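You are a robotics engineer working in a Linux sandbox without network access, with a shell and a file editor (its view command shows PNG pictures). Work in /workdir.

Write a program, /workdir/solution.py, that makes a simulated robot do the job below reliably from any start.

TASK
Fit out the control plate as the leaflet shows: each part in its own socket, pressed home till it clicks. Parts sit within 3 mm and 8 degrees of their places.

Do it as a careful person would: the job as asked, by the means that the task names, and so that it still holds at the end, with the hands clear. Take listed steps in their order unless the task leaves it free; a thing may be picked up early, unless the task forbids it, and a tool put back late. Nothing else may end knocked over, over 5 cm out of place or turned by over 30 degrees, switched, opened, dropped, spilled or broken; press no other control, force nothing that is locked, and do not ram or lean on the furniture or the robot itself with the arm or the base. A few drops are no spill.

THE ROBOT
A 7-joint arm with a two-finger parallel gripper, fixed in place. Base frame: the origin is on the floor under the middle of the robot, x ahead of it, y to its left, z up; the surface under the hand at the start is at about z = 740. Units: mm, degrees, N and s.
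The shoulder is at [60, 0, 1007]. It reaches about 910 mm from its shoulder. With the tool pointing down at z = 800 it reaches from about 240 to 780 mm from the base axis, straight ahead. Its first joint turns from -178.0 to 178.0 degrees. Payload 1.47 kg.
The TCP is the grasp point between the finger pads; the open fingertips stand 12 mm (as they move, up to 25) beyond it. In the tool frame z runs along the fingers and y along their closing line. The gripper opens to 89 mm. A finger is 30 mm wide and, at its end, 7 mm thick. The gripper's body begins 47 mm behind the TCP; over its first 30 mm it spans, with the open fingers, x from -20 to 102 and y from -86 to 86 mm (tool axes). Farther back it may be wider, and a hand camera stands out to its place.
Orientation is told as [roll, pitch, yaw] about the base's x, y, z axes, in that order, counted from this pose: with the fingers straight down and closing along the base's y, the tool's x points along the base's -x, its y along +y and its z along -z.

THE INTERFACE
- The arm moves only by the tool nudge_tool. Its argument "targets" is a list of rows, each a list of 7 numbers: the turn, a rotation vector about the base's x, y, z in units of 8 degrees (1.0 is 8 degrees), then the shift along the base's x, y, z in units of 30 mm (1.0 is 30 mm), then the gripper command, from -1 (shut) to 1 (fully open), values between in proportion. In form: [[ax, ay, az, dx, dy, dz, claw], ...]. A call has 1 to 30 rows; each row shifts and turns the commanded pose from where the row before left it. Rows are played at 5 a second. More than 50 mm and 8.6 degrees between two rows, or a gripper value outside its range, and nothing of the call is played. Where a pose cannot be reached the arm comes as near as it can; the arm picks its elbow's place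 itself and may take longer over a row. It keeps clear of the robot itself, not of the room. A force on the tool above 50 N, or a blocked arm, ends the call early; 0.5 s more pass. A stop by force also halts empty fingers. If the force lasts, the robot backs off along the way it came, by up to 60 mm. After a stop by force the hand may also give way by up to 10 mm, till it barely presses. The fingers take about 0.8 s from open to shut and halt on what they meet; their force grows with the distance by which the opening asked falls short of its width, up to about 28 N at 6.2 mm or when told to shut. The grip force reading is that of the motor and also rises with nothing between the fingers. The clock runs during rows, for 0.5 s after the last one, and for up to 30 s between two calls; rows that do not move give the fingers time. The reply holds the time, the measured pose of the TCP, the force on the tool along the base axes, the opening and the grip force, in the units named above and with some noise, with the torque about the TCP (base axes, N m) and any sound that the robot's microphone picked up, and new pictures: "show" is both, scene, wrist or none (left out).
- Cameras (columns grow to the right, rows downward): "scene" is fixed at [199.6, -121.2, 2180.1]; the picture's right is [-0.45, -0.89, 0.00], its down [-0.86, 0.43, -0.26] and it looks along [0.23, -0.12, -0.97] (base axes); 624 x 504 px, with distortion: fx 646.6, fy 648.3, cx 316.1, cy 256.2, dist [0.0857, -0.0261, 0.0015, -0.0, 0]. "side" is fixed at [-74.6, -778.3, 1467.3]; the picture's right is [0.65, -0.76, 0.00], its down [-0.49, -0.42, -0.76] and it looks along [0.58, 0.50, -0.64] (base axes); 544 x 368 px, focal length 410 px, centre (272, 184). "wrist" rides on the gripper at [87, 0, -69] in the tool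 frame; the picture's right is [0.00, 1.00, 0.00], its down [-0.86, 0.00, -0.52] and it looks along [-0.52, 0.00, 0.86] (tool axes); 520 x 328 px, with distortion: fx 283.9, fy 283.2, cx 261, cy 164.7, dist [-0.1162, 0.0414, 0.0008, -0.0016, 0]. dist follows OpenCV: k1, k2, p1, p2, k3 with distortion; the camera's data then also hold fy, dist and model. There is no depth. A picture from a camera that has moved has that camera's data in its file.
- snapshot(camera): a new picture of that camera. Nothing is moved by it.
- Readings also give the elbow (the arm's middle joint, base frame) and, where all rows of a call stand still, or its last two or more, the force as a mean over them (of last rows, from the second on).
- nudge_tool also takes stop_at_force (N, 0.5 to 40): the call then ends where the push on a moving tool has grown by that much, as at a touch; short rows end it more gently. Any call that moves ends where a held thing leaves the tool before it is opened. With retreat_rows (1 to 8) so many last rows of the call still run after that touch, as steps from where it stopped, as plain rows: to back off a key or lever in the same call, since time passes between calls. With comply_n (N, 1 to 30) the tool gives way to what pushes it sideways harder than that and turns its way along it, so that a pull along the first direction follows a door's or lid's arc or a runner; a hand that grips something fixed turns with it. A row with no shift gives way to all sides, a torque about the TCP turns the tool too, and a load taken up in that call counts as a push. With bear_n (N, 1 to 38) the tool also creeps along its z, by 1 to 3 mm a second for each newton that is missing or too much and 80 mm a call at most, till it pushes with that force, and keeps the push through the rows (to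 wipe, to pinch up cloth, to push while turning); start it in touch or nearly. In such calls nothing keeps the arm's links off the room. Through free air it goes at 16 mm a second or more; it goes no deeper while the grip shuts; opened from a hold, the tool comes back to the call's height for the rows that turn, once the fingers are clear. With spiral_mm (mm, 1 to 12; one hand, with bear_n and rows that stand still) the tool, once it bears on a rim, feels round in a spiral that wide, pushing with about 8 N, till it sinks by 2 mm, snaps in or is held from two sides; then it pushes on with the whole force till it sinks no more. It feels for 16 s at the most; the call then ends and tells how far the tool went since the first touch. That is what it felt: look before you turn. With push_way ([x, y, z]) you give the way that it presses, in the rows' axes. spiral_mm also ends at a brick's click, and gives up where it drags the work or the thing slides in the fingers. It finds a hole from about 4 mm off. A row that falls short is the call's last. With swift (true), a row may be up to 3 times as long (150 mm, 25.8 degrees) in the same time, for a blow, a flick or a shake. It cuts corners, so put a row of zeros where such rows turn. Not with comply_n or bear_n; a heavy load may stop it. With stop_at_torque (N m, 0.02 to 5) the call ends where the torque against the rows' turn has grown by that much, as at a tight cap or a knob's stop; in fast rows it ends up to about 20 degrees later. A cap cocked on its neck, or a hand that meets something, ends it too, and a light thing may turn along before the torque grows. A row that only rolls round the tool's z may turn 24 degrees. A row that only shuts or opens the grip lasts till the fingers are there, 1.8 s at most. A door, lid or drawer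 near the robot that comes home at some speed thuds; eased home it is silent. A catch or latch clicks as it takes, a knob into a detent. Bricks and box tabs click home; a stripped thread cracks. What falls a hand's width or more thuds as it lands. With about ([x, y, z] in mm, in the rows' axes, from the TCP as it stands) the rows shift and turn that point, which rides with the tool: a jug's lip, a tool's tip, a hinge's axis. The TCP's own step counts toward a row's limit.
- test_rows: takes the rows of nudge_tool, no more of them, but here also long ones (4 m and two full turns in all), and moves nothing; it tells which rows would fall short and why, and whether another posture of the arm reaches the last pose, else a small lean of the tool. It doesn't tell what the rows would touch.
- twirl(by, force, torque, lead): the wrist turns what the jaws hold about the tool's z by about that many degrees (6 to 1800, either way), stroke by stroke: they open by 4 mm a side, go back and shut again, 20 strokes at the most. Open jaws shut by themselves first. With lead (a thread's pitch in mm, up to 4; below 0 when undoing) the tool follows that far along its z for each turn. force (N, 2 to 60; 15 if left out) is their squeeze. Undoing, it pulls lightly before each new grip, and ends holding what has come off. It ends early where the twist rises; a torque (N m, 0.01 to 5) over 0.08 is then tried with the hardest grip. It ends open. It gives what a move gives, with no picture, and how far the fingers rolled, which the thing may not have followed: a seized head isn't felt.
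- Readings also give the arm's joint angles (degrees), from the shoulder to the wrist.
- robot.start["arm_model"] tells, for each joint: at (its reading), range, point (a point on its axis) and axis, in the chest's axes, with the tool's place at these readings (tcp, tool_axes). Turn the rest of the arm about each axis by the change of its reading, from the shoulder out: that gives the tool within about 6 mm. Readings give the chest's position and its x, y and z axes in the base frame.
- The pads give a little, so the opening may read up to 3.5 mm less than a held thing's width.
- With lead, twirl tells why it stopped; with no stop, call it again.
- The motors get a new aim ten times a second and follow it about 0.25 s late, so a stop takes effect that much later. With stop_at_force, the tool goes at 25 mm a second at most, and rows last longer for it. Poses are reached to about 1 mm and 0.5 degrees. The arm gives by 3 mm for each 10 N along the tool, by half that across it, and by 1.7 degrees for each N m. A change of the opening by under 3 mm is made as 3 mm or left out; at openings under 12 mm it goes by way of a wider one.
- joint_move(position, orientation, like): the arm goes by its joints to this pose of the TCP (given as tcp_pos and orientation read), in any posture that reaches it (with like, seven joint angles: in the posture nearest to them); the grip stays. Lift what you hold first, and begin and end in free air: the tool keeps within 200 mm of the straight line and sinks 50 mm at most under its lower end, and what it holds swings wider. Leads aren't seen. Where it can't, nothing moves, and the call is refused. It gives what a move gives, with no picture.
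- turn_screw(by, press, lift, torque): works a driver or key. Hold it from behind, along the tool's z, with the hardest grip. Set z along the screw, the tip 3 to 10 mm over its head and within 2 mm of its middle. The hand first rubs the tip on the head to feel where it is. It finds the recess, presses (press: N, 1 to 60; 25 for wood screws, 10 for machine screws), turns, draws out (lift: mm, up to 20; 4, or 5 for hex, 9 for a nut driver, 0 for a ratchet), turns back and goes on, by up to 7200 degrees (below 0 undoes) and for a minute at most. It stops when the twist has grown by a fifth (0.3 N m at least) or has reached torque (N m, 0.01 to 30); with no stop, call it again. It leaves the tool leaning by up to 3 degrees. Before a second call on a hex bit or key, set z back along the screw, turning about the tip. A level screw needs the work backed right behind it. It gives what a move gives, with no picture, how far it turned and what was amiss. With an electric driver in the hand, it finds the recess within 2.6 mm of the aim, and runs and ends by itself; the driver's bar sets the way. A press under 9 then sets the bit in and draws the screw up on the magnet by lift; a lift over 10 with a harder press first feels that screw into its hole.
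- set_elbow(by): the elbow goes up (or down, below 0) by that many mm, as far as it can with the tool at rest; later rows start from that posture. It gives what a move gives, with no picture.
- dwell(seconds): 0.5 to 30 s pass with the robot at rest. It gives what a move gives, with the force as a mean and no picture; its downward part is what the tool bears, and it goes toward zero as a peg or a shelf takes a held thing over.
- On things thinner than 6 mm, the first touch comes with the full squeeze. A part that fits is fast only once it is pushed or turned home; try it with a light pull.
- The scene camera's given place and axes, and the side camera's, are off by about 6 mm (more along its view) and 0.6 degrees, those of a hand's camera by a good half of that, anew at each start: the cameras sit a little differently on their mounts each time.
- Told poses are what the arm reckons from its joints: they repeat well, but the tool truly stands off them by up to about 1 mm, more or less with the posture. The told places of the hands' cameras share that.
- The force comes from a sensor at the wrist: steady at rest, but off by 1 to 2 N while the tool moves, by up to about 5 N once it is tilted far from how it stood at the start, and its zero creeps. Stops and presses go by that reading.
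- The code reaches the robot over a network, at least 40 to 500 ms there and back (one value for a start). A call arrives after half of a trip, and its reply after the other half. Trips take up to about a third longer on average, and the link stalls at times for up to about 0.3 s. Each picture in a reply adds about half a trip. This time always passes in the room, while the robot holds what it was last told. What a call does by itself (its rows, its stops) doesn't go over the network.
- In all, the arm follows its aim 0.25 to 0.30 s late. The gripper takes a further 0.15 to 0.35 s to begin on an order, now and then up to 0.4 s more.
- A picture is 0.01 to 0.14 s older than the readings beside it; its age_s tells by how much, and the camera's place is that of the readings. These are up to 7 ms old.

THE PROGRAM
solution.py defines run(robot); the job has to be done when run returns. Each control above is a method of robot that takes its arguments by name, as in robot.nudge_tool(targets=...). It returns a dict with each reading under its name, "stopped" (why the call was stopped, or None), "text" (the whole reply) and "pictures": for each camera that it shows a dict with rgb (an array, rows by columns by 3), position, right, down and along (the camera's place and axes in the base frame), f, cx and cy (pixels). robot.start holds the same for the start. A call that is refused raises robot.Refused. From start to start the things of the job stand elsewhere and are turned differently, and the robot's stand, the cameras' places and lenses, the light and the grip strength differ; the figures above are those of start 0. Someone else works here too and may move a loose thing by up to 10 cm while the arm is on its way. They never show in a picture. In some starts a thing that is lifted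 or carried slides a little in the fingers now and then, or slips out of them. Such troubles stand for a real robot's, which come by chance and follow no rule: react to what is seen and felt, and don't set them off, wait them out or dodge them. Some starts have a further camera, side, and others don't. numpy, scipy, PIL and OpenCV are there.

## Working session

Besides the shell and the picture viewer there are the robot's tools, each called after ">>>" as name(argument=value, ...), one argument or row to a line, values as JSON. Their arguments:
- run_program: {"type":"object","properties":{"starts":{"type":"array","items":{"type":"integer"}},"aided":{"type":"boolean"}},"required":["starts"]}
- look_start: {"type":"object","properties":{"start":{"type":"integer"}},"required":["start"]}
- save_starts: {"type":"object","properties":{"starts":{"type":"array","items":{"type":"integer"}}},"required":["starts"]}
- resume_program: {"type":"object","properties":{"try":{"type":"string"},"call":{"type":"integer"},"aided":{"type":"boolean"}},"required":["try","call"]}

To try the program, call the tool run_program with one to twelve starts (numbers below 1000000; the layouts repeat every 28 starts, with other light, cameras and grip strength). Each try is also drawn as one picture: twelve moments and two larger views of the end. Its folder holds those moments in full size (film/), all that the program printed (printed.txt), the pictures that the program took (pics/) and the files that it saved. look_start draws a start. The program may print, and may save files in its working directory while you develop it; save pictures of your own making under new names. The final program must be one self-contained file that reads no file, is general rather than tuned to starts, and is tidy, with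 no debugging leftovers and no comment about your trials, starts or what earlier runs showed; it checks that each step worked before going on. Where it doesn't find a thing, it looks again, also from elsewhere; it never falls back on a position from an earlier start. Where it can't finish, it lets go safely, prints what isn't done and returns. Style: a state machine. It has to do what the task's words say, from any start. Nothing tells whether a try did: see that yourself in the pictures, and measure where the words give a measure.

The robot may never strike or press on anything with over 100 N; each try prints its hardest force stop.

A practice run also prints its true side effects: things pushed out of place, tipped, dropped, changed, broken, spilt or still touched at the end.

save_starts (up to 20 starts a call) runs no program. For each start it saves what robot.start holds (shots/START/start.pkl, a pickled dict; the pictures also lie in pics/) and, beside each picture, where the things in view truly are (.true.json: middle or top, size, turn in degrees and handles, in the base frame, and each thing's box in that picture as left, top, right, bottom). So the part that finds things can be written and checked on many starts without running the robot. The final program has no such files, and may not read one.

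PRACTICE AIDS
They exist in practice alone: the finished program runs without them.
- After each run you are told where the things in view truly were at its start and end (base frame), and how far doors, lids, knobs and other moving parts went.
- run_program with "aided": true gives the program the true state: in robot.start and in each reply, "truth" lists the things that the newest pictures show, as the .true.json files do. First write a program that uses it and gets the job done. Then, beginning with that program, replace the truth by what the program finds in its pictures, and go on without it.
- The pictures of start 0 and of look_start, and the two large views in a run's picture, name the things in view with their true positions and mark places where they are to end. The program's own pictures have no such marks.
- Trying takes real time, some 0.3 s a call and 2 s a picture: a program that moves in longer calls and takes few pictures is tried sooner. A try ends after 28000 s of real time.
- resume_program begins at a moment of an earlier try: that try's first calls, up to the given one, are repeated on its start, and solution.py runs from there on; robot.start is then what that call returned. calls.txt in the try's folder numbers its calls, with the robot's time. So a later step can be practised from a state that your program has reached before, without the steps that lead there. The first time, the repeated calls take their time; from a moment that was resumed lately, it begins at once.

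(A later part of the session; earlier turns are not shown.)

```bash
cd /workdir && cat src/z_main.py
```

```text
# ------------------------------------------------------------------ the job

class State(enum.Enum):
    SURVEY = enum.auto()
    CALIBRATE = enum.auto()
    CHOOSE = enum.auto()
    FIND = enum.auto()
    SEARCH = enum.auto()
    PLAN = enum.auto()
    APPROACH = enum.auto()
    GRASP = enum.auto()
    CARRY = enum.auto()
    SET_DOWN = enum.auto()
    INSERT = enum.auto()
    CHECK = enum.auto()
    PRESS = enum.auto()
    LOST = enum.auto()
    INSPECT = enum.auto()
    DONE = enum.auto()


MOST_SETBACKS = 10
HOVER = 50.0


class Job:
    """The state machine. Each state is the method of its name, and returns the next state."""

    def __init__(self, robot):
        self.arm = Arm(robot)
        self.room = Room(self.arm.kinematics)
        self.mount, self.bench_colour, self.calibrated = np.eye(4), None, False
        self.chart, self.overviews, self.surveys, self.inspections = None, [], 0, 0
        self.part, self.move, self.hand, self.seat = None, None, None, None
        self.searches, self.misses, self.presses, self.clicks = 0, 0, 0, 0

    def run(self):
        state = State.SURVEY
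        try:
            while state is not State.DONE:
                log(int(self.arm.reply["time_s"]), state.name, self.part.name if self.part else "")  #dbg
                state = getattr(self, state.name.lower())()
        finally:
            self.finish()

    # -------------------------------------------------------------- looking and travelling

    def view(self, tag="", show="wrist"):
        arm = self.arm
        arm.play(arm.still(2), show=show)
        view = View(arm.pictures["wrist"], arm.tool, self.mount, self.bench_colour)
        view.screens = [(fingers_model(arm.opening), arm.tool)]
        self.bench_colour = view.bench if self.bench_colour is None else self.bench_colour
        self.dump(tag)  #dbg
        return view
    def dump(self, tag):  #dbg
        for camera, p in self.arm.pictures.items():  #dbg
            self.shots = getattr(self, "shots", 0) + 1  #dbg
            state = [(t.name, t.at, t.known, t.fitted, getattr(t, "dropped", 0)) for t in self.room.holders + self.room.parts]  #dbg
            name = f"v{self.shots:03d}_{tag}_{self.part.name if self.part else camera}.pkl".replace(" ", "-")  #dbg
            pickle.dump(dict(p, tool=self.arm.tool if camera == "wrist" else None, opening=self.arm.opening, tag=tag, truth=self.arm.reply.get("truth"), mount=self.mount, plate=self.room.plate, state=state, colour=self.bench_colour, hand=self.hand, part=self.part and self.part.name, fixtures=self.room.fixtures, spots=self.room.spots, q=self.arm.joints), open(name, "wb"))  #dbg

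    def sight(self, tag=""):
        """A new view in which the plate and the other things are masked."""
        others = [thing.box() for thing in self.room.known(self.part) if thing.known and not thing.fitted]
        return Sight(self.view(tag), self.room.fixed_boxes() + others)

    def holding(self):
        return self.hand is not None and abs(self.arm.opening - self.move.width) < 4

    def travel(self, goal):
        """Goes round and over things to a pose; tells whether it got there with what it holds."""
        arm, load, carried = self.arm, np.zeros((0, 3)), None
        if self.hand is not None:
            carried = self.part
            load = apply(inverse(self.hand), shell(carried.model.low, carried.model.high, 9))
        elif arm.opening < 80 and arm.tool[2, 3] > self.room.bench + 100:
            arm.grip(FULL_OPENING)
        if gap(arm.tool, goal)[0] > 12 or gap(arm.tool, goal)[1] > 12:
            route = self.room.route(arm.joints, goal, arm.opening, self.room.obstacles(carried), load)
            if route is None: log("   NO ROUTE")  #dbg
            if route is None or (route[0] > 1 and not arm.rise(route[0], 25)) or not all(map(arm.swing, route[1])):
                return False
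        return arm.move(goal, 25) and (carried is None or self.holding())

    def look_at(self, target, distance, facing=None, leans=(10, 25, 40, 55)):
        facing = heading(target - self.arm.kinematics.shoulder) if facing is None else facing
        tool = self.room.viewpoint(target, distance, facing, leans)
        return tool is not None and self.travel(tool)

    def setback(self, state, why):
        """Goes on with a state after something went amiss, unless this part has had too many tries."""
        print(f"{self.part.name}: {why}")
        self.part.setbacks += 1
        if self.part.setbacks < MOST_SETBACKS:
            return state
        self.let_go()
        return State.CHOOSE

    def let_go(self):
        """Leaves a held part on the bench, as gently as can be."""
        arm, room = self.arm, self.room
        if self.holding():
            planner = Planner(room, self.part)
            move = planner.way_down(self.hand, self.move.width)
            if move:
                self.travel(shifted(move.goal @ self.hand, Z * 8))
            arm.feel(shifted(arm.tool, Z * (room.bench + 15 - arm.tool[2, 3])), 3, 4)
            self.part.at, self.part.dropped = arm.tool @ inverse(self.hand), True
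            arm.grip(arm.opening + 12)
            arm.rise(HOVER)
        self.hand = None

    # -------------------------------------------------------------- taking stock

    def survey(self):
        """Looks the bench over from high above, and finds the plate and the parts."""
        arm, room = self.arm, self.room
        self.surveys += 1
        if arm.tool[2, 3] < room.bench + 250 and room.plate is not None:
            self.travel(hand_pose((400, 0, room.bench + 340), 0, 20))
        self.overviews, offset = [], 11 * (self.surveys % 3 - 1)
        for k, (azimuth, reach, lean) in enumerate(((-66, 580, 33), (-22, 580, 33), (22, 580, 33), (66, 580, 33),
                                                    (30, 390, 20), (-30, 390, 20))):
            place = arm.kinematics.shoulder * (1, 1, 0) + reach * direction(azimuth + offset) + (room.bench + 360) * Z
            arm.swing(arm.kinematics.solve(hand_pose(place, azimuth + offset, lean)))
            self.overviews.append(self.view("survey", "both" if k in (0, 3) else "wrist"))
            if "scene" in arm.pictures:
                self.overviews.append(View(arm.pictures["scene"]))
        self.chart = Chart([Sight(view) for view in self.overviews], room.bench)
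        found = find_plate(self.chart, [view for view in self.overviews if view.tool is not None])
        log("   plate", found.pose[:3, 3], heading(found.pose[:3, 0]), found.support)  #dbg
        if found.support < 0.35:
            print("the plate is not found")
            return State.SURVEY if self.surveys < 3 else State.DONE
        if self.calibrated and np.less(gap(found.pose, room.plate), (5, 2)).all() and self.hand is None:
            self.take_stock()
            return State.FIND if self.part.at is not None else self.setback(State.SEARCH, "not seen")
        room.plate = found.pose
        self.take_stock()
        return State.CALIBRATE

    def take_stock(self):
        room = self.room
        for view in self.overviews:
            if view.tool is not None:
                view.pose = view.told @ self.mount
            else:
                seen = fit(PLATE, room.plate, [view], (15, 15, 0.1, 0.01, 0.01, 0.7), (7, 4, 2, 1)).pose
                view.pose = room.plate @ inverse(seen) @ view.pose
        for part in room.parts:
            if part.fitted:
                part.at = room.plate @ part.seat
        loose = [thing for thing in room.holders + room.parts if not thing.fitted and (thing is not self.part or self.hand is None)]
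        before = [(thing.at, thing.known) for thing in loose]
        for thing in loose:
            thing.at, thing.known = None, False
        self.chart = Chart([Sight(view) for view in self.overviews], room.bench)
        take_stock(room, self.overviews, self.chart)
        for thing, (at, known) in zip(loose, before):
            if known and thing.at is not None and gap(thing.at, at)[0] < 8:
                thing.at, thing.known = at, True
        log("   stock", *[f"{t.name}:{getattr(t, 'score', 0):.2f}" for t in loose if t.at is not None and getattr(t, "score", 0) < 0.7], *[t.name + ":MISSING" for t in loose if t.at is None])  #dbg

    def calibrate(self):
        """Measures the plate's pose and the hand camera's place from views all round the plate."""
        room, views = self.room, []
        outward = heading(room.plate[:3, 3] - self.arm.kinematics.shoulder)
        for facing, lean in ((0, 20), (75, 15), (150, -10), (0, -10), (-75, 15), (-150, -10)):
            if self.look_at(room.plate[:3, 3], 245, outward + facing, (lean, lean + 15, lean + 30)):
                views.append(self.view("plate"))
        mount, found = fit_mount(PLATE, room.plate, views, self.mount) if len(views) > 2 else (None, None)
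        if found is not None: log("   calib", len(views), small_motion(mount) * [1, 1, 1, 57.3, 57.3, 57.3], found.pose[:3, 3], heading(found.pose[:3, 0]), found.support)  #dbg
        if found is None or found.support < (0.35 if self.calibrated else 0.55):
            print("the plate could not be measured")
            return State.SURVEY if self.surveys < 6 else State.DONE
        room.plate, room.bench = found.pose, found.pose[2, 3]
        self.mount, self.calibrated = mount, True
        self.take_stock()
        return State.CARRY if self.hand is not None else State.CHOOSE

    # -------------------------------------------------------------- fetching a part

    def choose(self):
        """Takes up the next part of the leaflet. The cover does not go over a missing fuse."""
        fuses_in = all(part.fitted for part in self.room.parts if part.axis is X)
        todo = [part for part in self.room.parts if not part.fitted and part.setbacks < MOST_SETBACKS
                and (fuses_in or part.name != "fuse cover")]
        if not todo:
            return State.INSPECT
        self.part, self.searches, self.misses, self.presses = todo[0], 0, 0, 0
        return State.FIND if self.part.at is not None else State.SURVEY

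    def find(self):
        """Looks at the part from above, and from its keyed side too unless it lies as it was put out."""
        part, room = self.part, self.room
        if not self.look_at(apply(part.at, part.model.middle), 240):
            return self.setback(State.SEARCH, "cannot be looked at")
        sights = [self.sight("find")]
        found = locate(part, sights, room, 150)
        if found.convincing and (part.dropped or not part.stands):
            key = found.pose[:3, 0] if abs(found.pose[2, 2]) > 0.7 else -found.pose[:3, 2]
            if self.look_at(apply(found.pose, part.model.middle), 200, heading(key), (-15, 0, 20, 45)):
                part.at, part.known = found.pose, False
                found = locate(part, sights + [self.sight("key")], room, 40)
        self.report(found)  #dbg
        if not found.convincing:
            return self.setback(State.SEARCH, "not where it was")
        part.at, part.known = found.pose, True
        notice_moves(room, sights[0], self.chart, part)
        return State.PLAN
    def report(self, found):  #dbg
        m = self.part.model.middle; rival = [r.merit for r in locate.results if not same_turn(self.part, r.pose, found.pose)]  #dbg
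        log("   found", apply(found.pose, m) - apply(self.part.at, m), gap(found.pose, self.part.at)[1], "up", found.pose[2, :3].round(), found.support, found.colour, "rival", max(rival, default=0) - found.merit)  #dbg

    def search(self):
        """Looks round the place where the part was, and then over the whole bench."""
        part, room = self.part, self.room
        self.searches += 1
        if part.at is None or self.searches % 2 == 0:
            return State.SURVEY
        middle = apply(part.at, part.model.middle)
        outward = heading(middle - self.arm.kinematics.shoulder)
        for facing in (60, -60):
            if self.look_at(middle, 330, outward + facing, (20, 35, 50)):
                found = locate(part, [self.sight("search")], room, 350)
                self.report(found)  #dbg
                if found.convincing:
                    part.at, part.known = found.pose, False
                    return State.FIND
        return State.SEARCH

    def plan(self):
        self.move = Planner(self.room, self.part).plan()
        if self.move is None:
            return self.setback(State.SURVEY, "no way to take it")
        lean = lambda t: round(heading([-t[2, 2], t[2, 0]])); m = self.move  #dbg
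        log("   move", self.part.at[:3, 3].round(), lean(self.part.at @ m.hand), m.opening, m.width, m.release, "fit" if m.fits else (lean(m.goal @ m.hand), m.goal[:2, 3].round()))  #dbg
        return State.APPROACH

    def approach(self):
        """Goes over the part, and makes sure of its pose from there."""
        part, room, move = self.part, self.room, self.move
        obstacles = room.obstacles(part)
        hovers = [shifted(part.at @ move.hand, Z * (HOVER + more)) for more in (0, 20, 45)]
        hover = next((tool for tool in hovers if obstacles.around_hand(tool, FULL_OPENING) > 6), hovers[0])
        if not self.travel(hover):
            return self.setback(State.FIND, "not reached")
        if self.arm.opening < 80:
            self.arm.grip(FULL_OPENING)
        sight = self.sight("approach")
        found = locate(part, [sight], room, 130)
        self.report(found)  #dbg
        if not found.convincing or not same_turn(part, found.pose, part.at) or gap(found.pose, part.at)[0] > 25:
            part.at, part.known = found.pose if found.convincing else part.at, False
            return self.setback(State.FIND, "has moved")
        turned = min((found.pose @ pose(rotation=turn(Z, spin)) for spin in range(0, 360, part.alike)),
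                     key=lambda at: gap(at, part.at)[1])
        if part.alike < 90 and part.at[2, 2] > 0.9:
            turned[:3, :3] = part.at[:3, :3]
        shift, spin = gap(turned, part.at)
        part.at = turned
        moved = notice_moves(room, sight, self.chart, part)
        return self.setback(State.PLAN, "things have shifted") if moved or shift > 5 or spin > 10 else State.GRASP

    def grasp(self):
        arm, part, move = self.arm, self.part, self.move
        tool = part.at @ move.hand
        arm.aim_fingers(move.opening)
        arm.play(arm.rows(shifted(tool, Z * 42), 8) + arm.still(3))
        if arm.feel(shifted(tool, Z * 8), 5, 7) or arm.feel(tool, 2, 6) and arm.tool[2, 3] > tool[2, 3] + 2:
            arm.rise(HOVER)
            return self.setback(State.FIND, "the fingers met something")
        arm.settle(tool, 0.6)
        arm.grip(0)
        log("   grip", arm.tool[:3, 3] - tool[:3, 3], arm.opening, arm.reply["grasp_force"], arm.force)  #dbg
        if abs(arm.opening - move.width) > 3:
            arm.grip(move.opening)
            arm.rise(HOVER)
            part.known = False
            return self.setback(State.FIND, "not gripped as meant")
        slip = apply(inverse(tool), arm.tool[:3, 3]) * (1, 0, 1)
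        self.hand = move.hand @ pose(slip)
        self.lifted = arm.reply["time_s"]  #dbg
        return State.CARRY if arm.rise(14, 5) and self.holding() else State.LOST

    def goal(self):
        return self.room.plate @ self.move.goal if self.move.fits else self.move.goal

    def carry(self):
        """Takes the part over its goal, and sees how it sits in the fingers there."""
        arm, part, room, move = self.arm, self.part, self.room, self.move
        above = Z * (part.depth + 7 if move.fits else 12)
        if not self.travel(shifted(self.goal() @ self.hand, above)):
            return self.put_back("no way to its place") if self.holding() else State.LOST
        view = self.view("held")
        if not self.holding():
            return State.LOST
        found = locate_in_hand(part, arm.tool @ inverse(self.hand), Sight(view), room)
        log("   held", small_motion(inverse(arm.tool) @ found.pose @ self.hand) * [1, 1, 1, 57.3, 57.3, 57.3], found.support, found.colour)  #dbg
        slid = sum(gap(found.pose, arm.tool @ inverse(self.hand)))
        self.hand, part.at = inverse(found.pose) @ arm.tool, found.pose
        view.screens.append((part.model, found.pose))
        if move.fits:
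            view.screens += [(other.model, other.at) for other in room.parts if other.fitted]
            plate = fit(PLATE, room.plate, [view], (1.5, 1.5, 0.6, 0.1, 0.1, 0.3), (3, 1.5, 1), spacing=3)
            log("   plate", (plate.pose @ move.goal - self.goal())[:3, 3], gap(plate.pose, room.plate)[1], plate.support, plate.points)  #dbg
            if plate.support < 0.3:
                return self.setback(State.SURVEY, "the plate is not where it was")
            self.seat = plate.pose @ move.goal
        else:
            notice_moves(room, Sight(view, room.fixed_boxes()), self.chart, part)
        entered = shifted(self.goal() @ self.hand, Z * (min(3.5, part.depth / 2) if move.fits else 0))
        if Planner(room, part).space(entered, move.release, move.width) < (-0.7 if move.fits else 1) and part.stands:
            return self.put_back("no room for the hand")
        if slid > 9:
            return self.setback(State.CARRY, "slid in the fingers")
        return State.INSERT if move.fits else State.SET_DOWN

    def put_back(self, why):
        """Makes for a place on the bench where the part can be gripped anew."""
        move = Planner(self.room, self.part).way_down(self.hand, self.move.width)
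        if move is None:
            self.let_go()
            return self.setback(State.FIND, why)
        self.move = move
        return self.setback(State.CARRY, why)

    def set_down(self):
        arm, part = self.arm, self.part
        tool = self.goal() @ self.hand
        if not arm.feel(shifted(tool, Z * 3), 3, 5):
            arm.settle(shifted(tool, Z * 3), 0.7)
            arm.feel(shifted(tool, -Z * 4), 0.7, 2.5)
        arm.ease()
        if not self.holding():
            return State.LOST
        log("   set", arm.tool[:3, 3] - tool[:3, 3], arm.force)  #dbg
        arm.grip(self.move.release)
        part.at, part.known, self.hand = self.goal(), True, None
        arm.rise(35, 8)
        return State.PLAN

    def lost(self):
        """The part has left the fingers: lets it come to rest, and takes it to be below them."""
        arm, part = self.arm, self.part
        at = arm.tool @ inverse(self.hand)
        log("   lost after", arm.reply["time_s"] - self.lifted, "height", apply(at, part.model.hull)[:, 2].min() - self.room.bench, "from", (at - part.at)[:2, 3], "on plate", apply(inverse(self.room.plate), at[:3, 3]))  #dbg
        rest = max(part.rests(), key=lambda rest: rest[2] @ at[2, :3])
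        level = turn(Z, np.degrees(Rotation.from_matrix(at[:3, :3] @ rest.T).as_rotvec()[2])) @ rest
        part.at = self.room.resting(part.model, apply(at, part.model.middle)[:2], level)
        part.known, part.dropped, self.hand = True, True, None
        arm.grip(self.move.width + 8)
        arm.rise(HOVER)
        return self.setback(State.FIND, "slipped out of the fingers")

    # -------------------------------------------------------------- fitting it

    def insert(self):
        """Pushes the held part into its socket. Where it stays on the rim, the next go feels
        round for the socket, and the one after that has a keyed part turned round."""
        arm, part = self.arm, self.part
        tool, self.clicks = self.seat @ self.hand, arm.clicks
        ready = shifted(tool, Z * (part.depth + 2.5))
        arm.move(ready, 4)
        arm.settle(ready, 0.3)
        if not self.holding():
            return State.LOST
        log("   ready", arm.tool[:3, 3] - ready[:3, 3])  #dbg
        if self.misses % 2:
            arm.play(arm.still(10), bear_n=20, spiral_mm=2.5, push_way=[0, 0, -1])
            log("   spiral", arm.tool[:3, 3] - tool[:3, 3], arm.force, arm.stopped)  #dbg
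        elif not (part.depth > 12 and arm.feel(shifted(tool, Z * 5), 2.5, 6)):
            arm.feel(shifted(arm.tool, -Z * (arm.tool[2, 3] - tool[2, 3] + 9)), 1.2, 20)
        height = arm.tool[2, 3] - tool[2, 3]
        log("   pushed", arm.tool[:3, 3] - tool[:3, 3], arm.force, arm.clicks - self.clicks)  #dbg
        if arm.clicks == self.clicks and height < part.depth - 2 and self.holding():
            arm.ease()
            arm.feel(shifted(arm.tool, -Z * 13), 1.2, 27)
            log("   again", arm.tool[:3, 3] - tool[:3, 3], arm.force, arm.clicks - self.clicks)  #dbg
        arm.ease()
        if arm.clicks == self.clicks and height >= part.depth - 2 and self.holding():
            self.misses += 1
            arm.rise(9, 3)
            if self.misses % 2 == 0 and part.lies[2, 2] < 0.5:
                self.hand = pose(rotation=turn(Z, 180)) @ self.hand
            return self.setback(State.CARRY, "stayed on the rim of its socket")
        arm.grip(self.move.release)
        part.at, part.known, self.hand = self.seat, True, None
        arm.rise(HOVER, 8)
        return State.CHECK

    def check(self):
        """Sees whether the part that was let go of is home."""
        arm, part, room = self.arm, self.part, self.room
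        arm.grip(FULL_OPENING)
        view = self.view("check")
        view.screens += [(other.model, other.at) for other in room.parts if other.fitted]
        guesses = [shifted(self.seat, Z * height) for height in (0, part.depth / 2, part.depth)]
        found = max((refine(part, at, [Sight(view)], (0.4, 0.4, 3, 1.5, 1.5, 1.5), around=[(PLATE, room.plate)],
                            widths=(3, 1.5, 1)) for at in guesses), key=lambda found: found.merit)
        height, clicked = found.pose[2, 3] - self.seat[2, 3], arm.clicks > self.clicks
        log("   seen", (found.pose - self.seat)[:3, 3], gap(found.pose, self.seat)[1], found.support, found.colour, clicked)  #dbg
        if (clicked and (height < 2.5 or self.presses)) or (self.presses > 1 and found.convincing and height < 1.2):
            part.at, part.fitted = self.seat, True
            print(f"{part.name}: fitted")
            return State.CHOOSE
        if self.presses < 3 and (clicked or found.convincing):
            return State.PRESS
        part.dropped, self.presses = True, 0
        return self.setback(State.FIND, "did not go home")

    def press(self):
        """Presses the part home with the tips of the shut fingers."""
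        arm, part = self.arm, self.part
        self.presses += 1
        back = arm.tool
        tool = hand_pose(self.seat[:3, 3] + Z * (part.model.high[2] + tip_reach(0)), heading(back[:3, 0]))
        arm.grip(0)
        arm.move(shifted(tool, Z * (part.depth + 5)), 10)
        arm.feel(shifted(tool, -Z * 16), 1.2, 18 + 6 * self.presses)
        log("   pressed", arm.tool[:3, 3] - tool[:3, 3], arm.force, arm.clicks - self.clicks)  #dbg
        arm.rise(12, 4)
        arm.move(back, 12)
        return State.CHECK

    # -------------------------------------------------------------- the end

    def inspect(self):
        """Looks the plate over for a part that has come out again."""
        room, self.part = self.room, None
        self.inspections += 1
        sights = [Sight(self.view("inspect")) for x in (-60, 60) if self.look_at(apply(room.plate, (x, 0, 30)), 240)]
        for part in room.parts:
            if part.fitted and sights:
                colour = max(sight.score(part.model, [part.at])[0] for sight in sights)
                log("   inspect", part.name, colour)  #dbg
        return State.DONE

    def finish(self):
        """Lets go, takes the hand clear and tells how things stand."""
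        if self.room.plate is not None:
            self.let_go()
            if not self.travel(hand_pose((380, 0, self.room.bench + 260), 0)):
                self.arm.rise(80)
        left = [part.name for part in self.room.parts if not part.fitted]
        print("not done: " + ", ".join(left) if left else "all parts are fitted")


def run(robot):
    Job(robot).run()
```

```bash
cd /workdir && wc -l runs/012_start*/log.txt && cut -c1-170 runs/012_start2/log.txt | head -330
```

```text
  438 runs/012_start2/log.txt
  355 runs/012_start22/log.txt
  296 runs/012_start5/log.txt
 1089 total
0 SURVEY 
   plate [ 402.43 -197.57 738.84] -8.24 0.6
   stock control box:0.69 flame card:0.00
23 CALIBRATE 
   calib 6 [-4.34 1.75 0.64 -0.21 -0.31 0.14] [ 402.65 -190.48 740.61] -8.38 0.75
   stock flame card:0.00
57 CHOOSE 
57 FIND control box
   found [-0.96 1.48 0.09] 3.88 up [-0. 0. 1.] 0.83 0.73 rival -0.72
67 PLAN control box
   move [656. -47. 741.] 0 72.0 52.0 64.0 fit
67 APPROACH control box
   found [-0.22 0. -0.06] 0.24 up [-0. 0. 1.] 0.79 0.67 rival -0.62
72 GRASP control box
   grip [-0.14 0.01 0.12] 52.0 28.2 [-0.3 0.3 0.3]
82 CARRY control box
   held [ 0.16 0.05 -0.33 -0.09 -0.14 -0. ] 0.71 0.76
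   plate [ 0.27 -0.11 0.28] 0.28 0.75 1392
87 INSERT control box
   ready [ 0.05 0.03 -0.06]
   ~ 94.5 snap stopped in row 15: the force on the tool changed by as much [ 352.2 -136.8 804. ]
   pushed [ 0.25 -0.07 0.14] [-0.1 0.5 0. ] 1
99 CHECK control box
   seen [-0.1 -0. 0.27] 0.4 0.73 0.87 True
** control box: fitted
102 CHOOSE control box
102 FIND flame card
   found [-0.28 0.1 -0.78] 179.74 up [ 0. -0. 1.] 0.73 0.46 rival -0.11
111 PLAN flame card
   move [563. 87. 745.] 0 32.0 12.0 24.0 fit
111 APPROACH flame card
   found [-0.06 -2.22 0.02] 6.15 up [ 0. -0. 1.] 0.38 0.48 rival -0.06
** flame card: has moved
116 FIND flame card
   found [ 0.98 -4.1 -0.04] 13.42 up [ 0. -0. 1.] 0.37 0.41 rival -0.0
** flame card: not where it was
120 SEARCH flame card
   found [-0.19 -0.2 0. ] 0.82 up [ 0. -0. 1.] 0.73 0.45 rival -0.01
125 FIND flame card
   found [-0.38 -0.11 0.29] 179.87 up [ 0. -0. 1.] 0.74 0.47 rival -0.13
134 PLAN flame card
   move [563. 87. 745.] 0 32.0 12.0 24.0 fit
134 APPROACH flame card
   found [-0.02 -0.06 0.11] 0.5 up [ 0. -0. 1.] 0.66 0.44 rival -0.09
140 GRASP flame card
   grip [-0.13 -0.26 -0.16] 12.0 28.0 [0.2 0.4 0.5]
150 CARRY flame card
   held [-0. 0.46 -0.52 0.87 0.14 0.12] 0.56 0.29
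   plate [-0.03 -0.02 -0.22] 0.1 0.67 2000
156 INSERT flame card
   ready [ 0.15 -0.29 0.35]
   ~ 167.7 snap stopped in row 17: the force on the tool changed by as much [ 408.2 -145.4 814.8]
   pushed [ 0.45 -0.59 0.55] [-0.5 0.7 0.5] 1
172 CHECK flame card
   seen [-0.07 -0.06 1.33] 0.35 0.61 0.43 True
** flame card: fitted
175 CHOOSE flame card
175 FIND orange relay
   found [-1.32 -1.01 0.17] 3.57 up [ 1. -0. 0.] 0.7 0.96 rival -0.07
181 PLAN orange relay
   move [591. -42. 752.] -30 48.0 28.0 48.0 (60, array([630., -35.]))
181 APPROACH orange relay
   found [-0.86 -0.03 -0.41] 0.02 up [ 1. -0. 0.] 0.71 0.8 rival 0.0
187 GRASP orange relay
   grip [0.05 0.62 0.25] 28.0 27.7 [-0.2 0.2 0.8]
197 CARRY orange relay
   held [-0.01 -0.06 0.3 -0.08 0.39 -0.06] 0.78 0.57
207 SET_DOWN orange relay
   set [0.28 0.15 0.55] [-0.2 0.8 1. ]
215 PLAN orange relay
   move [630. -35. 741.] 0 42.0 22.0 30.0 fit
215 APPROACH orange relay
   found [ 1. 0.76 -0.07] 0.55 up [ 0. -0. 1.] 0.83 0.74 rival -0.05
224 GRASP orange relay
   grip [-0.1 0.38 -0.16] 22.0 27.9 [-0.1 0.4 0.6]
233 CARRY orange relay
   held [-0.1 -0.02 -0.12 -0.19 -0.17 0.04] 0.78 0.35
   plate [-0.11 -0.15 0.13] 0.15 0.73 1699
240 INSERT orange relay
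   ready [-0.01 -0.47 -0.07]
   ~ 251.0 snap stopped in row 16: the force on the tool changed by as much [ 446.9 -151.3 802.5]
   pushed [ 0.09 -0.27 0.53] [-0.6 0.6 1.3] 1
256 CHECK orange relay
   seen [-0.01 -0.49 0.49] 0.45 0.8 0.68 True
** orange relay: fitted
259 CHOOSE orange relay
259 FIND blue relay
   found [ 0.35 1.02 -0.05] 3.63 up [ 1. -0. -0.] 0.72 0.93 rival -0.09
263 PLAN blue relay
   move [ 614. -157. 752.] 0 48.0 28.0 48.0 (0, array([621., -98.]))
263 APPROACH blue relay
   found [ 0.04 0.28 -0.19] 0.05 up [ 1. -0. -0.] 0.78 0.9 rival -0.01
269 GRASP blue relay
   grip [-0.16 0.05 0.31] 28.0 27.9 [0. 0.5 0.5]
280 CARRY blue relay
   held [-0.96 0.09 0.13 -0.09 -0.04 -0.08] 0.68 0.5
284 SET_DOWN blue relay
   set [ 0.03 -0.38 -0.28] [-0.3 0.6 1. ]
293 PLAN blue relay
   move [621. -98. 752.] 60 48.0 28.0 48.0 (-30, array([630., -80.]))
293 APPROACH blue relay
   found [-0.27 -0.29 -0.07] 0.19 up [ 1. -0. 0.] 0.68 0.93 rival -0.06
304 GRASP blue relay
   grip [-0.3 -0.34 0.1 ] 28.0 28.9 [-0.4 0.4 0.8]
314 CARRY blue relay
   swing by rows
   held [-0.7 0.13 0.64 0.08 0.38 0.1 ] 0.71 0.11
333 SET_DOWN blue relay
   set [-0.2 0.09 -0.15] [-0.4 0.5 1.2]
342 PLAN blue relay
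   move [630. -80. 741.] 0 48.0 28.0 40.0 fit
342 APPROACH blue relay
   found [-0.15 0.21 0.08] 0.34 up [-0. -0. 1.] 0.72 0.87 rival -0.01
349 GRASP blue relay
   grip [-0.08 -0.66 -0.12] 28.0 28.3 [0. 0.4 1.1]
364 CARRY blue relay
   held [ 0.12 0.09 -0.34 -0.03 -0.13 0.1 ] 0.77 0.68
   plate [ 0.38 -0.08 0.66] 0.11 0.66 1630
369 INSERT blue relay
   ready [-0.42 -0.19 -0.16]
   ~ 380.5 snap stopped in row 16: the force on the tool changed by as much [ 487.7 -156.8 802.3]
   pushed [ 0.58 -0.39 0.14] [-0.7 0.8 2.4] 1
385 CHECK blue relay
   seen [0.13 0.12 0.14] 0.18 0.74 0.86 True
** blue relay: fitted
388 CHOOSE blue relay
388 FIND yellow relay
   found [ 1.89 -2.39 0.16] 173.09 up [ 1. -0. 0.] 0.68 0.97 rival -0.07
394 PLAN yellow relay
   move [ 560. -517. 752.] -30 48.0 28.0 48.0 (60, array([ 645., -125.]))
394 APPROACH yellow relay
   found [-0.38 0.54 -0.27] 0.27 up [1. 0. 0.] 0.69 0.87 rival 0.02
401 GRASP yellow relay
   grip [0.23 0.37 0.32] 28.0 28.2 [0.2 0.9 0.9]
410 CARRY yellow relay
   swing by rows
   held [-1.24 0.07 2.19 0.06 -0.74 0.02] 0.8 0.6
427 SET_DOWN yellow relay
   set [0.04 0.05 0.1 ] [0. 0.9 1.2]
436 PLAN yellow relay
   move [ 645. -125. 741.] 0 48.0 28.0 40.0 fit
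436 APPROACH yellow relay
   found [0.55 0.12 0.25] 0.43 up [-0. -0. 1.] 0.73 0.82 rival 0.01
449 GRASP yellow relay
   grip [-0.39 -0.07 0.12] 28.0 27.6 [-0.4 0.7 0.6]
459 CARRY yellow relay
   held [ 1.27 0.39 2.83 0.79 -2.54 -0.11] 0.71 0.7
   plate [-0.1 -0.17 0.45] 0.12 0.57 1024
466 INSERT yellow relay
   ready [-0.64 0.48 0.48]
   ~ 477.3 snap  [ 527.3 -162.4 805.6]
   pushed [ 0.46 -0.32 0.28] [-5. 2.8 17.6] 1
484 CHECK yellow relay
   seen [1.01 0.17 1.38] 0.26 0.76 0.86 True
** yellow relay: fitted
487 CHOOSE yellow relay
487 FIND green plug
   found [-0.95 -1.37 0.16] 3.92 up [-0. 1. -0.] 0.68 0.98 rival -0.0
491 PLAN green plug
   move [508. -22. 749.] 0 71.0 51.0 71.0 (0, array([526., -19.]))
491 APPROACH green plug
   found [-0.43 -0.31 -0.09] 0.04 up [-0. 1. -0.] 0.73 0.94 rival -0.05
497 GRASP green plug
   grip [-0.15 -0.42 -0.68] 50.8 27.8 [-0.2 0.5 0.8]
512 CARRY green plug
   held [-0.58 -0.13 1.05 -0.13 -0.39 -0.01] 0.51 0.81
518 SET_DOWN green plug
   set [ 0.71 -0.36 -0.39] [-0.2 0.4 1.1]
529 PLAN green plug
   move [526. -19. 749.] -30 71.0 51.0 71.0 (60, array([540., -20.]))
529 APPROACH green plug
   found [ 1.47 -0.69 -0.11] 0.47 up [ 0. 1. -0.] 0.72 0.81 rival -0.01
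536 GRASP green plug
   grip [ 0.13 -0.05 0.64] 50.8 27.9 [-0.7 0.5 3.7]
551 CARRY green plug
   held [ 0.37 0.33 0.61 0.03 -0.23 0.2 ] 0.58 0.5
561 SET_DOWN green plug
   set [ 0.39 -0.28 -0.32] [0.1 0.3 1.1]
569 PLAN green plug
   move [540. -20. 741.] 0 36.0 16.0 28.0 fit
569 APPROACH green plug
   found [ 0.92 0.98 -0.07] 0.4 up [-0. 0. 1.] 0.65 0.86 rival -0.04
579 GRASP green plug
   grip [ 0.57 -0.1 0.32] 16.0 27.5 [0.3 0.8 1.5]
588 CARRY green plug
   held [-0.13 0.15 -0.02 0.25 0.31 -0.13] 0.63 0.59
   plate [ 0.12 -0.11 -0.16] 0.1 0.68 1090
594 INSERT green plug
   ready [ 0.54 -0. 0.25]
   ~ 605.0 snap stopped in row 16: the force on the tool changed by as much [ 289.4 -224.4 791.8]
   pushed [ 0.74 -0.3 0.65] [0. 0.4 1.1] 1
610 CHECK green plug
   seen [0.42 0.14 0.47] 1.05 0.68 0.85 True
** green plug: fitted
613 CHOOSE green plug
613 FIND brown plug
   found [-0.1 0.96 -0.01] 4.66 up [ 0. 1. -0.] 0.76 0.9 rival -0.01
619 PLAN brown plug
   move [688. 44. 749.] 0 50.0 30.0 50.0 (0, array([618., -13.]))
619 APPROACH brown plug
   found [0.32 0.53 0.03] 0.79 up [ 0. 1. -0.] 0.76 0.83 rival -0.05
624 GRASP brown plug
   grip [-0.34 0.38 -0.44] 30.0 28.0 [-0.2 0.6 0.9]
638 CARRY brown plug
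   ~ 641.6 None the held thing left the tool; the commanded pose is now the [642.8 6.6 792.9]
641 LOST brown plug
   lost after 4.1 height 25.05 from [-59.12 -49.58] on plate [196.73 216.44 33.03]
** brown plug: slipped out of the fingers
645 FIND brown plug
   found [-0.04 -0.09 -0.58] 0.06 up [ 0. 1. -0.] 0.75 0.93 rival -0.03
656 PLAN brown plug
   move [672. 29. 748.] 0 50.0 30.0 50.0 (0, array([618., -13.]))
656 APPROACH brown plug
   found [0.03 0.2 0.01] 0.43 up [ 0. 1. -0.] 0.76 0.83 rival -0.06
664 GRASP brown plug
   grip [-0.23 -0.79 0.01] 30.0 27.7 [-0.3 0.9 3.1]
678 CARRY brown plug
   held [-0.66 -0.33 0.88 -0.14 -0.73 -0.16] 0.59 0.53
683 SET_DOWN brown plug
   set [ 0.46 -0.2 -0.93] [-0.4 0.8 1. ]
692 PLAN brown plug
   move [618. -13. 749.] -30 50.0 30.0 50.0 (60, array([600., -35.]))
692 APPROACH brown plug
   found [ 1.75 0.21 -0.03] 0.12 up [ 0. 1. -0.] 0.72 0.57 rival -0.02
699 GRASP brown plug
   grip [-0.36 -0.08 0.04] 30.0 28.0 [0. 0.7 0.9]
713 CARRY brown plug
   held [-0.07 0.09 3.26 -0.12 -3.95 0.09] 0.65 0.32
722 SET_DOWN brown plug
   set [ 0.27 0.5 -3.17] [0.2 0.5 2.8]
731 PLAN brown plug
   move [600. -35. 741.] 0 36.0 16.0 28.0 fit
731 APPROACH brown plug
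   found [ 0.79 1.19 -0.02] 0.24 up [-0. 0. 1.] 0.74 0.74 rival -0.02
741 GRASP brown plug
   grip [ 0.3 0.31 -0.04] 16.0 28.1 [-0.2 0.6 1.3]
750 CARRY brown plug
   held [-0.09 0.19 0.38 0.3 0.23 0.02] 0.55 0.58
   plate [ 0.06 -0.29 0.08] 0.05 0.7 1376
756 INSERT brown plug
   ready [0.06 0.34 0.64]
   ~ 767.2 snap stopped in row 17: the force on the tool changed by as much [ 338.9 -231.9 791.6]
   pushed [ 0.46 -0.26 0.14] [0.3 0. 1.5] 1
772 CHECK brown plug
   seen [0.61 0.12 0.93] 0.87 0.64 0.78 True
** brown plug: fitted
775 CHOOSE brown plug
775 FIND white plug
   found [-0.72 -0.78 0.23] 8.73 up [ 0. 1. -0.] 0.67 0.98 rival 0.03
779 PLAN white plug
   move [694. 220. 749.] -30 43.0 23.0 43.0 (60, array([525., -20.]))
779 APPROACH white plug
   found [-0.49 -1. 0.14] 0.05 up [ 0. 1. -0.] 0.72 0.94 rival -0.04
785 GRASP white plug
   grip [ 0.58 0.23 -0.27] 22.8 28.3 [0. 0.6 1. ]
800 CARRY white plug
   swing by rows
   held [-9.35 -0.13 9.39 -0.09 18.06 -0.07] 0.68 0.91
** white plug: slid in the fingers
810 CARRY white plug
   held [-0.38 0.12 0.86 -0.02 -1.63 0.05] 0.73 0.88
816 SET_DOWN white plug
   set [-0.34 0.27 -2.28] [-0.1 0.6 1. ]
825 PLAN white plug
   move [525. -20. 741.] 0 36.0 16.0 28.0 fit
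825 APPROACH white plug
   found [15.22 0.45 -5.7 ] 90.03 up [-0. 1. -0.] 0.72 0.96 rival -0.09
** white plug: has moved
833 FIND white plug
   found [-0.07 -0.3 -0.2 ] 1.17 up [-0. 1. -0.] 0.62 0.97 rival -0.02
839 PLAN white plug
   move [526. -19. 749.] -30 43.0 23.0 43.0 (60, array([525., -20.]))
839 APPROACH white plug
   found [ 1.18 -0.29 -0.06] 2.08 up [-0. 1. 0.] 0.72 0.9 rival -0.06
844 GRASP white plug
   grip [-0.1 -0.44 -0.45] 23.2 27.8 [-0.1 0.7 1.4]
858 CARRY white plug
   held [-10.36 -0.28 10.17 -0.24 16.43 -0.04] 0.72 0.9
** white plug: slid in the fingers
867 CARRY white plug
   held [-0.02 0.17 0.08 -0.02 -0.07 0.08] 0.7 0.88
873 SET_DOWN white plug
   set [-0.01 -0.11 -4.48] [0.2 0.7 0.7]
885 PLAN white plug
   move [525. -20. 741.] 0 36.0 16.0 28.0 fit
885 APPROACH white plug
   found [21.5 -0.33 -5.64] 89.96 up [-0. 1. 0.] 0.69 0.97 rival -0.08
** white plug: has moved
893 FIND white plug
   found [-0.23 -0.65 0.19] 0.7 up [-0. 1. 0.] 0.62 0.97 rival -0.01
899 PLAN white plug
   move [532. -21. 749.] -30 43.0 23.0 43.0 (60, array([525., -20.]))
899 APPROACH white plug
   found [ 1.61 0.07 -0.06] 0.35 up [-0. 1. 0.] 0.75 0.9 rival -0.04
904 GRASP white plug
   grip [ 0.31 0.25 -0.19] 22.8 28.0 [-0.1 0.8 1.5]
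   ~ 917.8 None stopped in row 4: the held thing left the tool; the commande [562.7 -21.5 786.4]
917 LOST white plug
   lost after 1.6 height 14.46 from [ 0.37 -0.35] on plate [105.48 187.01 22.56]
** white plug: slipped out of the fingers
921 FIND white plug
   found [-0.56 -0.28 -0.18] 0.54 up [-0. 1. -0.] 0.66 0.95 rival -0.03
935 PLAN white plug
   move [532. -20. 749.] -30 43.0 23.0 43.0 (60, array([525., -20.]))
935 APPROACH white plug
   found [1.12 0.19 0.15] 0.18 up [-0. 1. -0.] 0.75 0.9 rival -0.05
942 GRASP white plug
   grip [-0.42 0.56 0.06] 23.2 27.9 [-0.2 0.8 1. ]
956 CARRY white plug
   held [-8.55 -0.12 9.89 -0.17 17.42 0.04] 0.69 0.87
** white plug: slid in the fingers
965 CARRY white plug
   held [ 0.69 0.23 -1.13 0.03 0.17 0.11] 0.74 0.86
970 SET_DOWN white plug
   set [ 0.51 0.48 -1.79] [-0.1 1.4 1.3]
984 PLAN white plug
   move [525. -20. 741.] 0 36.0 16.0 28.0 fit
984 APPROACH white plug
   found [-5.58 1.32 0.16] 0.1 up [-0. -0. 1.] 0.69 0.94 rival -0.02
** white plug: things have shifted
992 PLAN white plug
   move [519. -19. 741.] 0 36.0 16.0 28.0 fit
992 APPROACH white plug
   found [ 0.22 -0.1 0.16] 0.35 up [-0. -0. 1.] 0.69 0.95 rival -0.03
995 GRASP white plug
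   grip [0.36 0.03 0.12] 16.0 27.4 [-0.1 1.2 1.2]
1008 CARRY white plug
   held [ 0.24 -0.01 0.28 -0.02 0.48 -0. ] 0.73 0.64
   plate [ 0.28 -0.2 0.02] 0.15 0.69 1281
1014 INSERT white plug
```

```bash
cd /workdir && cut -c1-170 runs/012_start2/log.txt | tail -n +331; ls runs/012_start2 | grep -v "^v0[0-3]" | tr '\n' ' '
```

```text
   ready [-0.08 0.85 -0.5 ]
   ~ 1025.6 snap stopped in row 16: the force on the tool changed by as much [ 376.8 -237.5 792.3]
   pushed [ 1.12 -0.25 0.8 ] [-0.1 0.9 2.7] 1
1030 CHECK white plug
   seen [0.8 0.02 1.39] 0.62 0.73 0.91 True
** white plug: fitted
1033 CHOOSE white plug
1033 FIND fuse 1
   found [-0.85 -0.34 -0.05] 1.9 up [0. 0. 1.] 0.76 0.86 rival -1.62
1039 PLAN fuse 1
   move [ 679. -248. 741.] 0 34.0 14.0 18.0 fit
1039 APPROACH fuse 1
   found [-0.24 -0.1 -0.07] 0.18 up [-0. -0. 1.] 0.68 0.79 rival -1.47
1049 GRASP fuse 1
   grip [-0.09 0.1 -0.21] 14.0 28.3 [-0.3 1. 1.1]
1058 CARRY fuse 1
   held [ 0.12 0.04 0.29 -0.01 0.08 -0.04] 0.58 0.48
   plate [ 0.07 -0.02 0.18] 0.14 0.71 1570
1065 INSERT fuse 1
   ready [ 0.07 -0.14 -0.14]
   pushed [ 0.67 -0.14 3.96] [-0.4 1.7 2.3] 0
   again [ 0.87 -0.14 2.06] [-7.4 7.1 24.9] 0
1088 CHECK fuse 1
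   seen [0.75 0.12 2.36] 2.27 0.73 0.88 False
1091 PRESS fuse 1
   pressed [ 0.19 -0.21 3.04] [-1.3 2. 3.8] 0
1102 CHECK fuse 1
   seen [ 0.79 -0.12 1.97] 2.3 0.76 0.87 False
1106 PRESS fuse 1
   pressed [-0.31 -0.01 3.04] [-1. 2.1 3.7] 0
1118 CHECK fuse 1
   seen [ 0.72 -0.07 1.63] 2.35 0.74 0.87 False
1121 PRESS fuse 1
   pressed [ 0.09 -0.41 2.74] [-1.5 1.6 3.8] 0
1133 CHECK fuse 1
   seen [ 1.05 -0.41 0.28] 3.16 0.72 0.87 False
** fuse 1: fitted
1137 CHOOSE fuse 1
1137 FIND fuse 2
   found [ 0.02 -0.93 -0.04] 4.66 up [-0. 0. 1.] 0.72 0.86 rival -1.58
1140 PLAN fuse 2
   move [ 431. -505. 741.] 0 34.0 14.0 18.0 fit
1140 APPROACH fuse 2
   found [ 0.38 -0.02 -0.05] 0.4 up [-0. 0. 1.] 0.73 0.77 rival -1.49
1144 GRASP fuse 2
   grip [ 0.34 -0.46 -0.65] 14.0 27.6 [0. 1.1 1.2]
1158 CARRY fuse 2
   held [-0.37 -0.1 0.52 0. 0.35 0.6 ] 0.56 0.47
   plate [-0.01 -0.26 0.21] 0.13 0.74 1534
1163 INSERT fuse 2
   ready [-0.22 0.01 0.02]
   pushed [1.08 0.21 2.62] [-0.6 1.8 2.5] 0
   again [0.88 0.21 2.72] [-0.4 2.5 3.2] 0
1179 CHECK fuse 2
   seen [0.18 0.11 2.62] 1.3 0.76 0.89 False
1182 PRESS fuse 2
   ~ 1191.5 snap stopped in row 22: the force on the tool changed by as much [ 433. -256.8 799.8]
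   pressed [ 0.61 -0.54 -1.51] [-0.8 1.8 4. ] 1
1194 CHECK fuse 2
   seen [ 0.1 -0.1 -2.19] 0.77 0.71 0.89 True
** fuse 2: fitted
1197 CHOOSE fuse 2
1197 FIND fuse cover
   found [ 1.22 0.3 -0.5 ] 1.86 up [-0. -0. 1.] 0.57 0.85 rival -0.01
1201 PLAN fuse cover
   move [ 355. -376. 740.] 0 73.8 53.8 65.8 fit
1201 APPROACH fuse cover
   found [-0.39 0.08 -0.91] 0.91 up [0. 0. 1.] 0.47 0.78 rival -0.02
1206 GRASP fuse cover
   grip [0.01 0.67 0.17] 54.0 27.3 [0. 1.6 1.2]
1217 CARRY fuse cover
   held [-0.25 0.1 4.8 -0.14 -0.41 -0.12] 0.73 0.88
   plate [ 0.04 -0.03 0.23] 0.14 0.74 1241
1224 INSERT fuse cover
   ready [ 0.08 -0.04 -0.09]
   pushed [ 0.08 -0.54 2.01] [-0.9 2.4 3.2] 0
   again [-0.22 -0.84 1.81] [-1.1 2.3 3. ] 0
1243 CHECK fuse cover
   seen [-0.02 0.31 1.32] 1.34 0.71 0.73 False
1246 PRESS fuse cover
   pressed [ 0.63 -1.03 1.29] [-16.1 9.8 39.5] 0
1262 CHECK fuse cover
   seen [ 0.69 -1.2 2.69] 0.67 0.75 0.72 False
1265 PRESS fuse cover
   pressed [ 0.93 -0.93 1.59] [-15. 10.7 39.2] 0
1280 CHECK fuse cover
   seen [ 0.36 -0.35 1.98] 0.96 0.78 0.73 False
1283 PRESS fuse cover
   pressed [ 0.53 -1.23 1.59] [-14.5 10.4 38.9] 0
1298 CHECK fuse cover
   seen [-0.38 0.21 1.86] 1.12 0.81 0.74 False
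** fuse cover: did not go home
1302 FIND fuse cover
   found [ 2.03 -0.14 -0.02] 0.38 up [-0. 0. 1.] 0.68 0.0 rival -0.68
** fuse cover: not where it was
1306 SEARCH fuse cover
   found [ 116.45 -147.36 -14.16] 171.44 up [0. 0. 1.] 0.42 0.76 rival 0.07
1311 FIND fuse cover
   found [6.12 6.93 0.05] 90.16 up [0. 0. 1.] 0.29 0.65 rival 0.02
** fuse cover: not where it was
1321 SEARCH fuse cover
1321 SURVEY fuse cover
   plate [ 836.18 -214.2 733.55] -87.2 0.25
** the plate is not found
1350 SURVEY fuse cover
   plate [ 834.62 -201.62 741.48] -87.43 0.28
** the plate is not found
** not done: fuse cover, red lens, green lens, timer knob
calls.txt film film.png log.txt pics printed.txt solution.py v040_approach_blue-relay.pkl v041_held_blue-relay.pkl v042_check_blue-relay.pkl v043_find_yellow-relay.pkl v044_approach_yellow-relay.pkl v045_held_yellow-relay.pkl v046_approach_yellow-relay.pkl v047_held_yellow-relay.pkl v048_check_yellow-relay.pkl v049_find_green-plug.pkl v050_approach_green-plug.pkl v051_held_green-plug.pkl v052_approach_green-plug.pkl v053_held_green-plug.pkl v054_approach_green-plug.pkl v055_held_green-plug.pkl v056_check_green-plug.pkl v057_find_brown-plug.pkl v058_approach_brown-plug.pkl v059_find_brown-plug.pkl v060_key_brown-plug.pkl v061_approach_brown-plug.pkl v062_held_brown-plug.pkl v063_approach_brown-plug.pkl v064_held_brown-plug.pkl v065_approach_brown-plug.pkl v066_held_brown-plug.pkl v067_check_brown-plug.pkl v068_find_white-plug.pkl v069_approach_white-plug.pkl v070_held_white-plug.pkl v071_held_white-plug.pkl v072_approach_white-plug.pkl v073_find_white-plug.pkl v074_approach_white-plug.pkl v075_held_white-plug.pkl v076_held_white-plug.pkl v077_approach_white-plug.pkl v078_find_white-plug.pkl v079_approach_white-plug.pkl v080_find_white-plug.pkl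 v081_key_white-plug.pkl v082_approach_white-plug.pkl v083_held_white-plug.pkl v084_held_white-plug.pkl v085_approach_white-plug.pkl v086_approach_white-plug.pkl v087_held_white-plug.pkl v088_check_white-plug.pkl v089_find_fuse-1.pkl v090_approach_fuse-1.pkl v091_held_fuse-1.pkl v092_check_fuse-1.pkl v093_check_fuse-1.pkl v094_check_fuse-1.pkl v095_check_fuse-1.pkl v096_find_fuse-2.pkl v097_approach_fuse-2.pkl v098_held_fuse-2.pkl v099_check_fuse-2.pkl v100_check_fuse-2.pkl v101_find_fuse-cover.pkl v102_approach_fuse-cover.pkl v103_held_fuse-cover.pkl v104_check_fuse-cover.pkl v105_check_fuse-cover.pkl v106_check_fuse-cover.pkl v107_check_fuse-cover.pkl v108_find_fuse-cover.pkl v109_search_fuse-cover.pkl v110_find_fuse-cover.pkl v111_key_fuse-cover.pkl v112_survey_fuse-cover.pkl v113_survey_fuse-cover.pkl v114_survey_fuse-cover.pkl v115_survey_fuse-cover.pkl v116_survey_fuse-cover.pkl v117_survey_fuse-cover.pkl v118_survey_fuse-cover.pkl v119_survey_fuse-cover.pkl v120_survey_fuse-cover.pkl v121_survey_fuse-cover.pkl v122_survey_fuse-cover.pkl v123_survey_fuse-cover.pkl v124_survey_fuse-cover.pkl v125_survey_fuse-cover.pkl v126_survey_fuse-cover.pkl v127_survey_fuse-cover.pkl 
```

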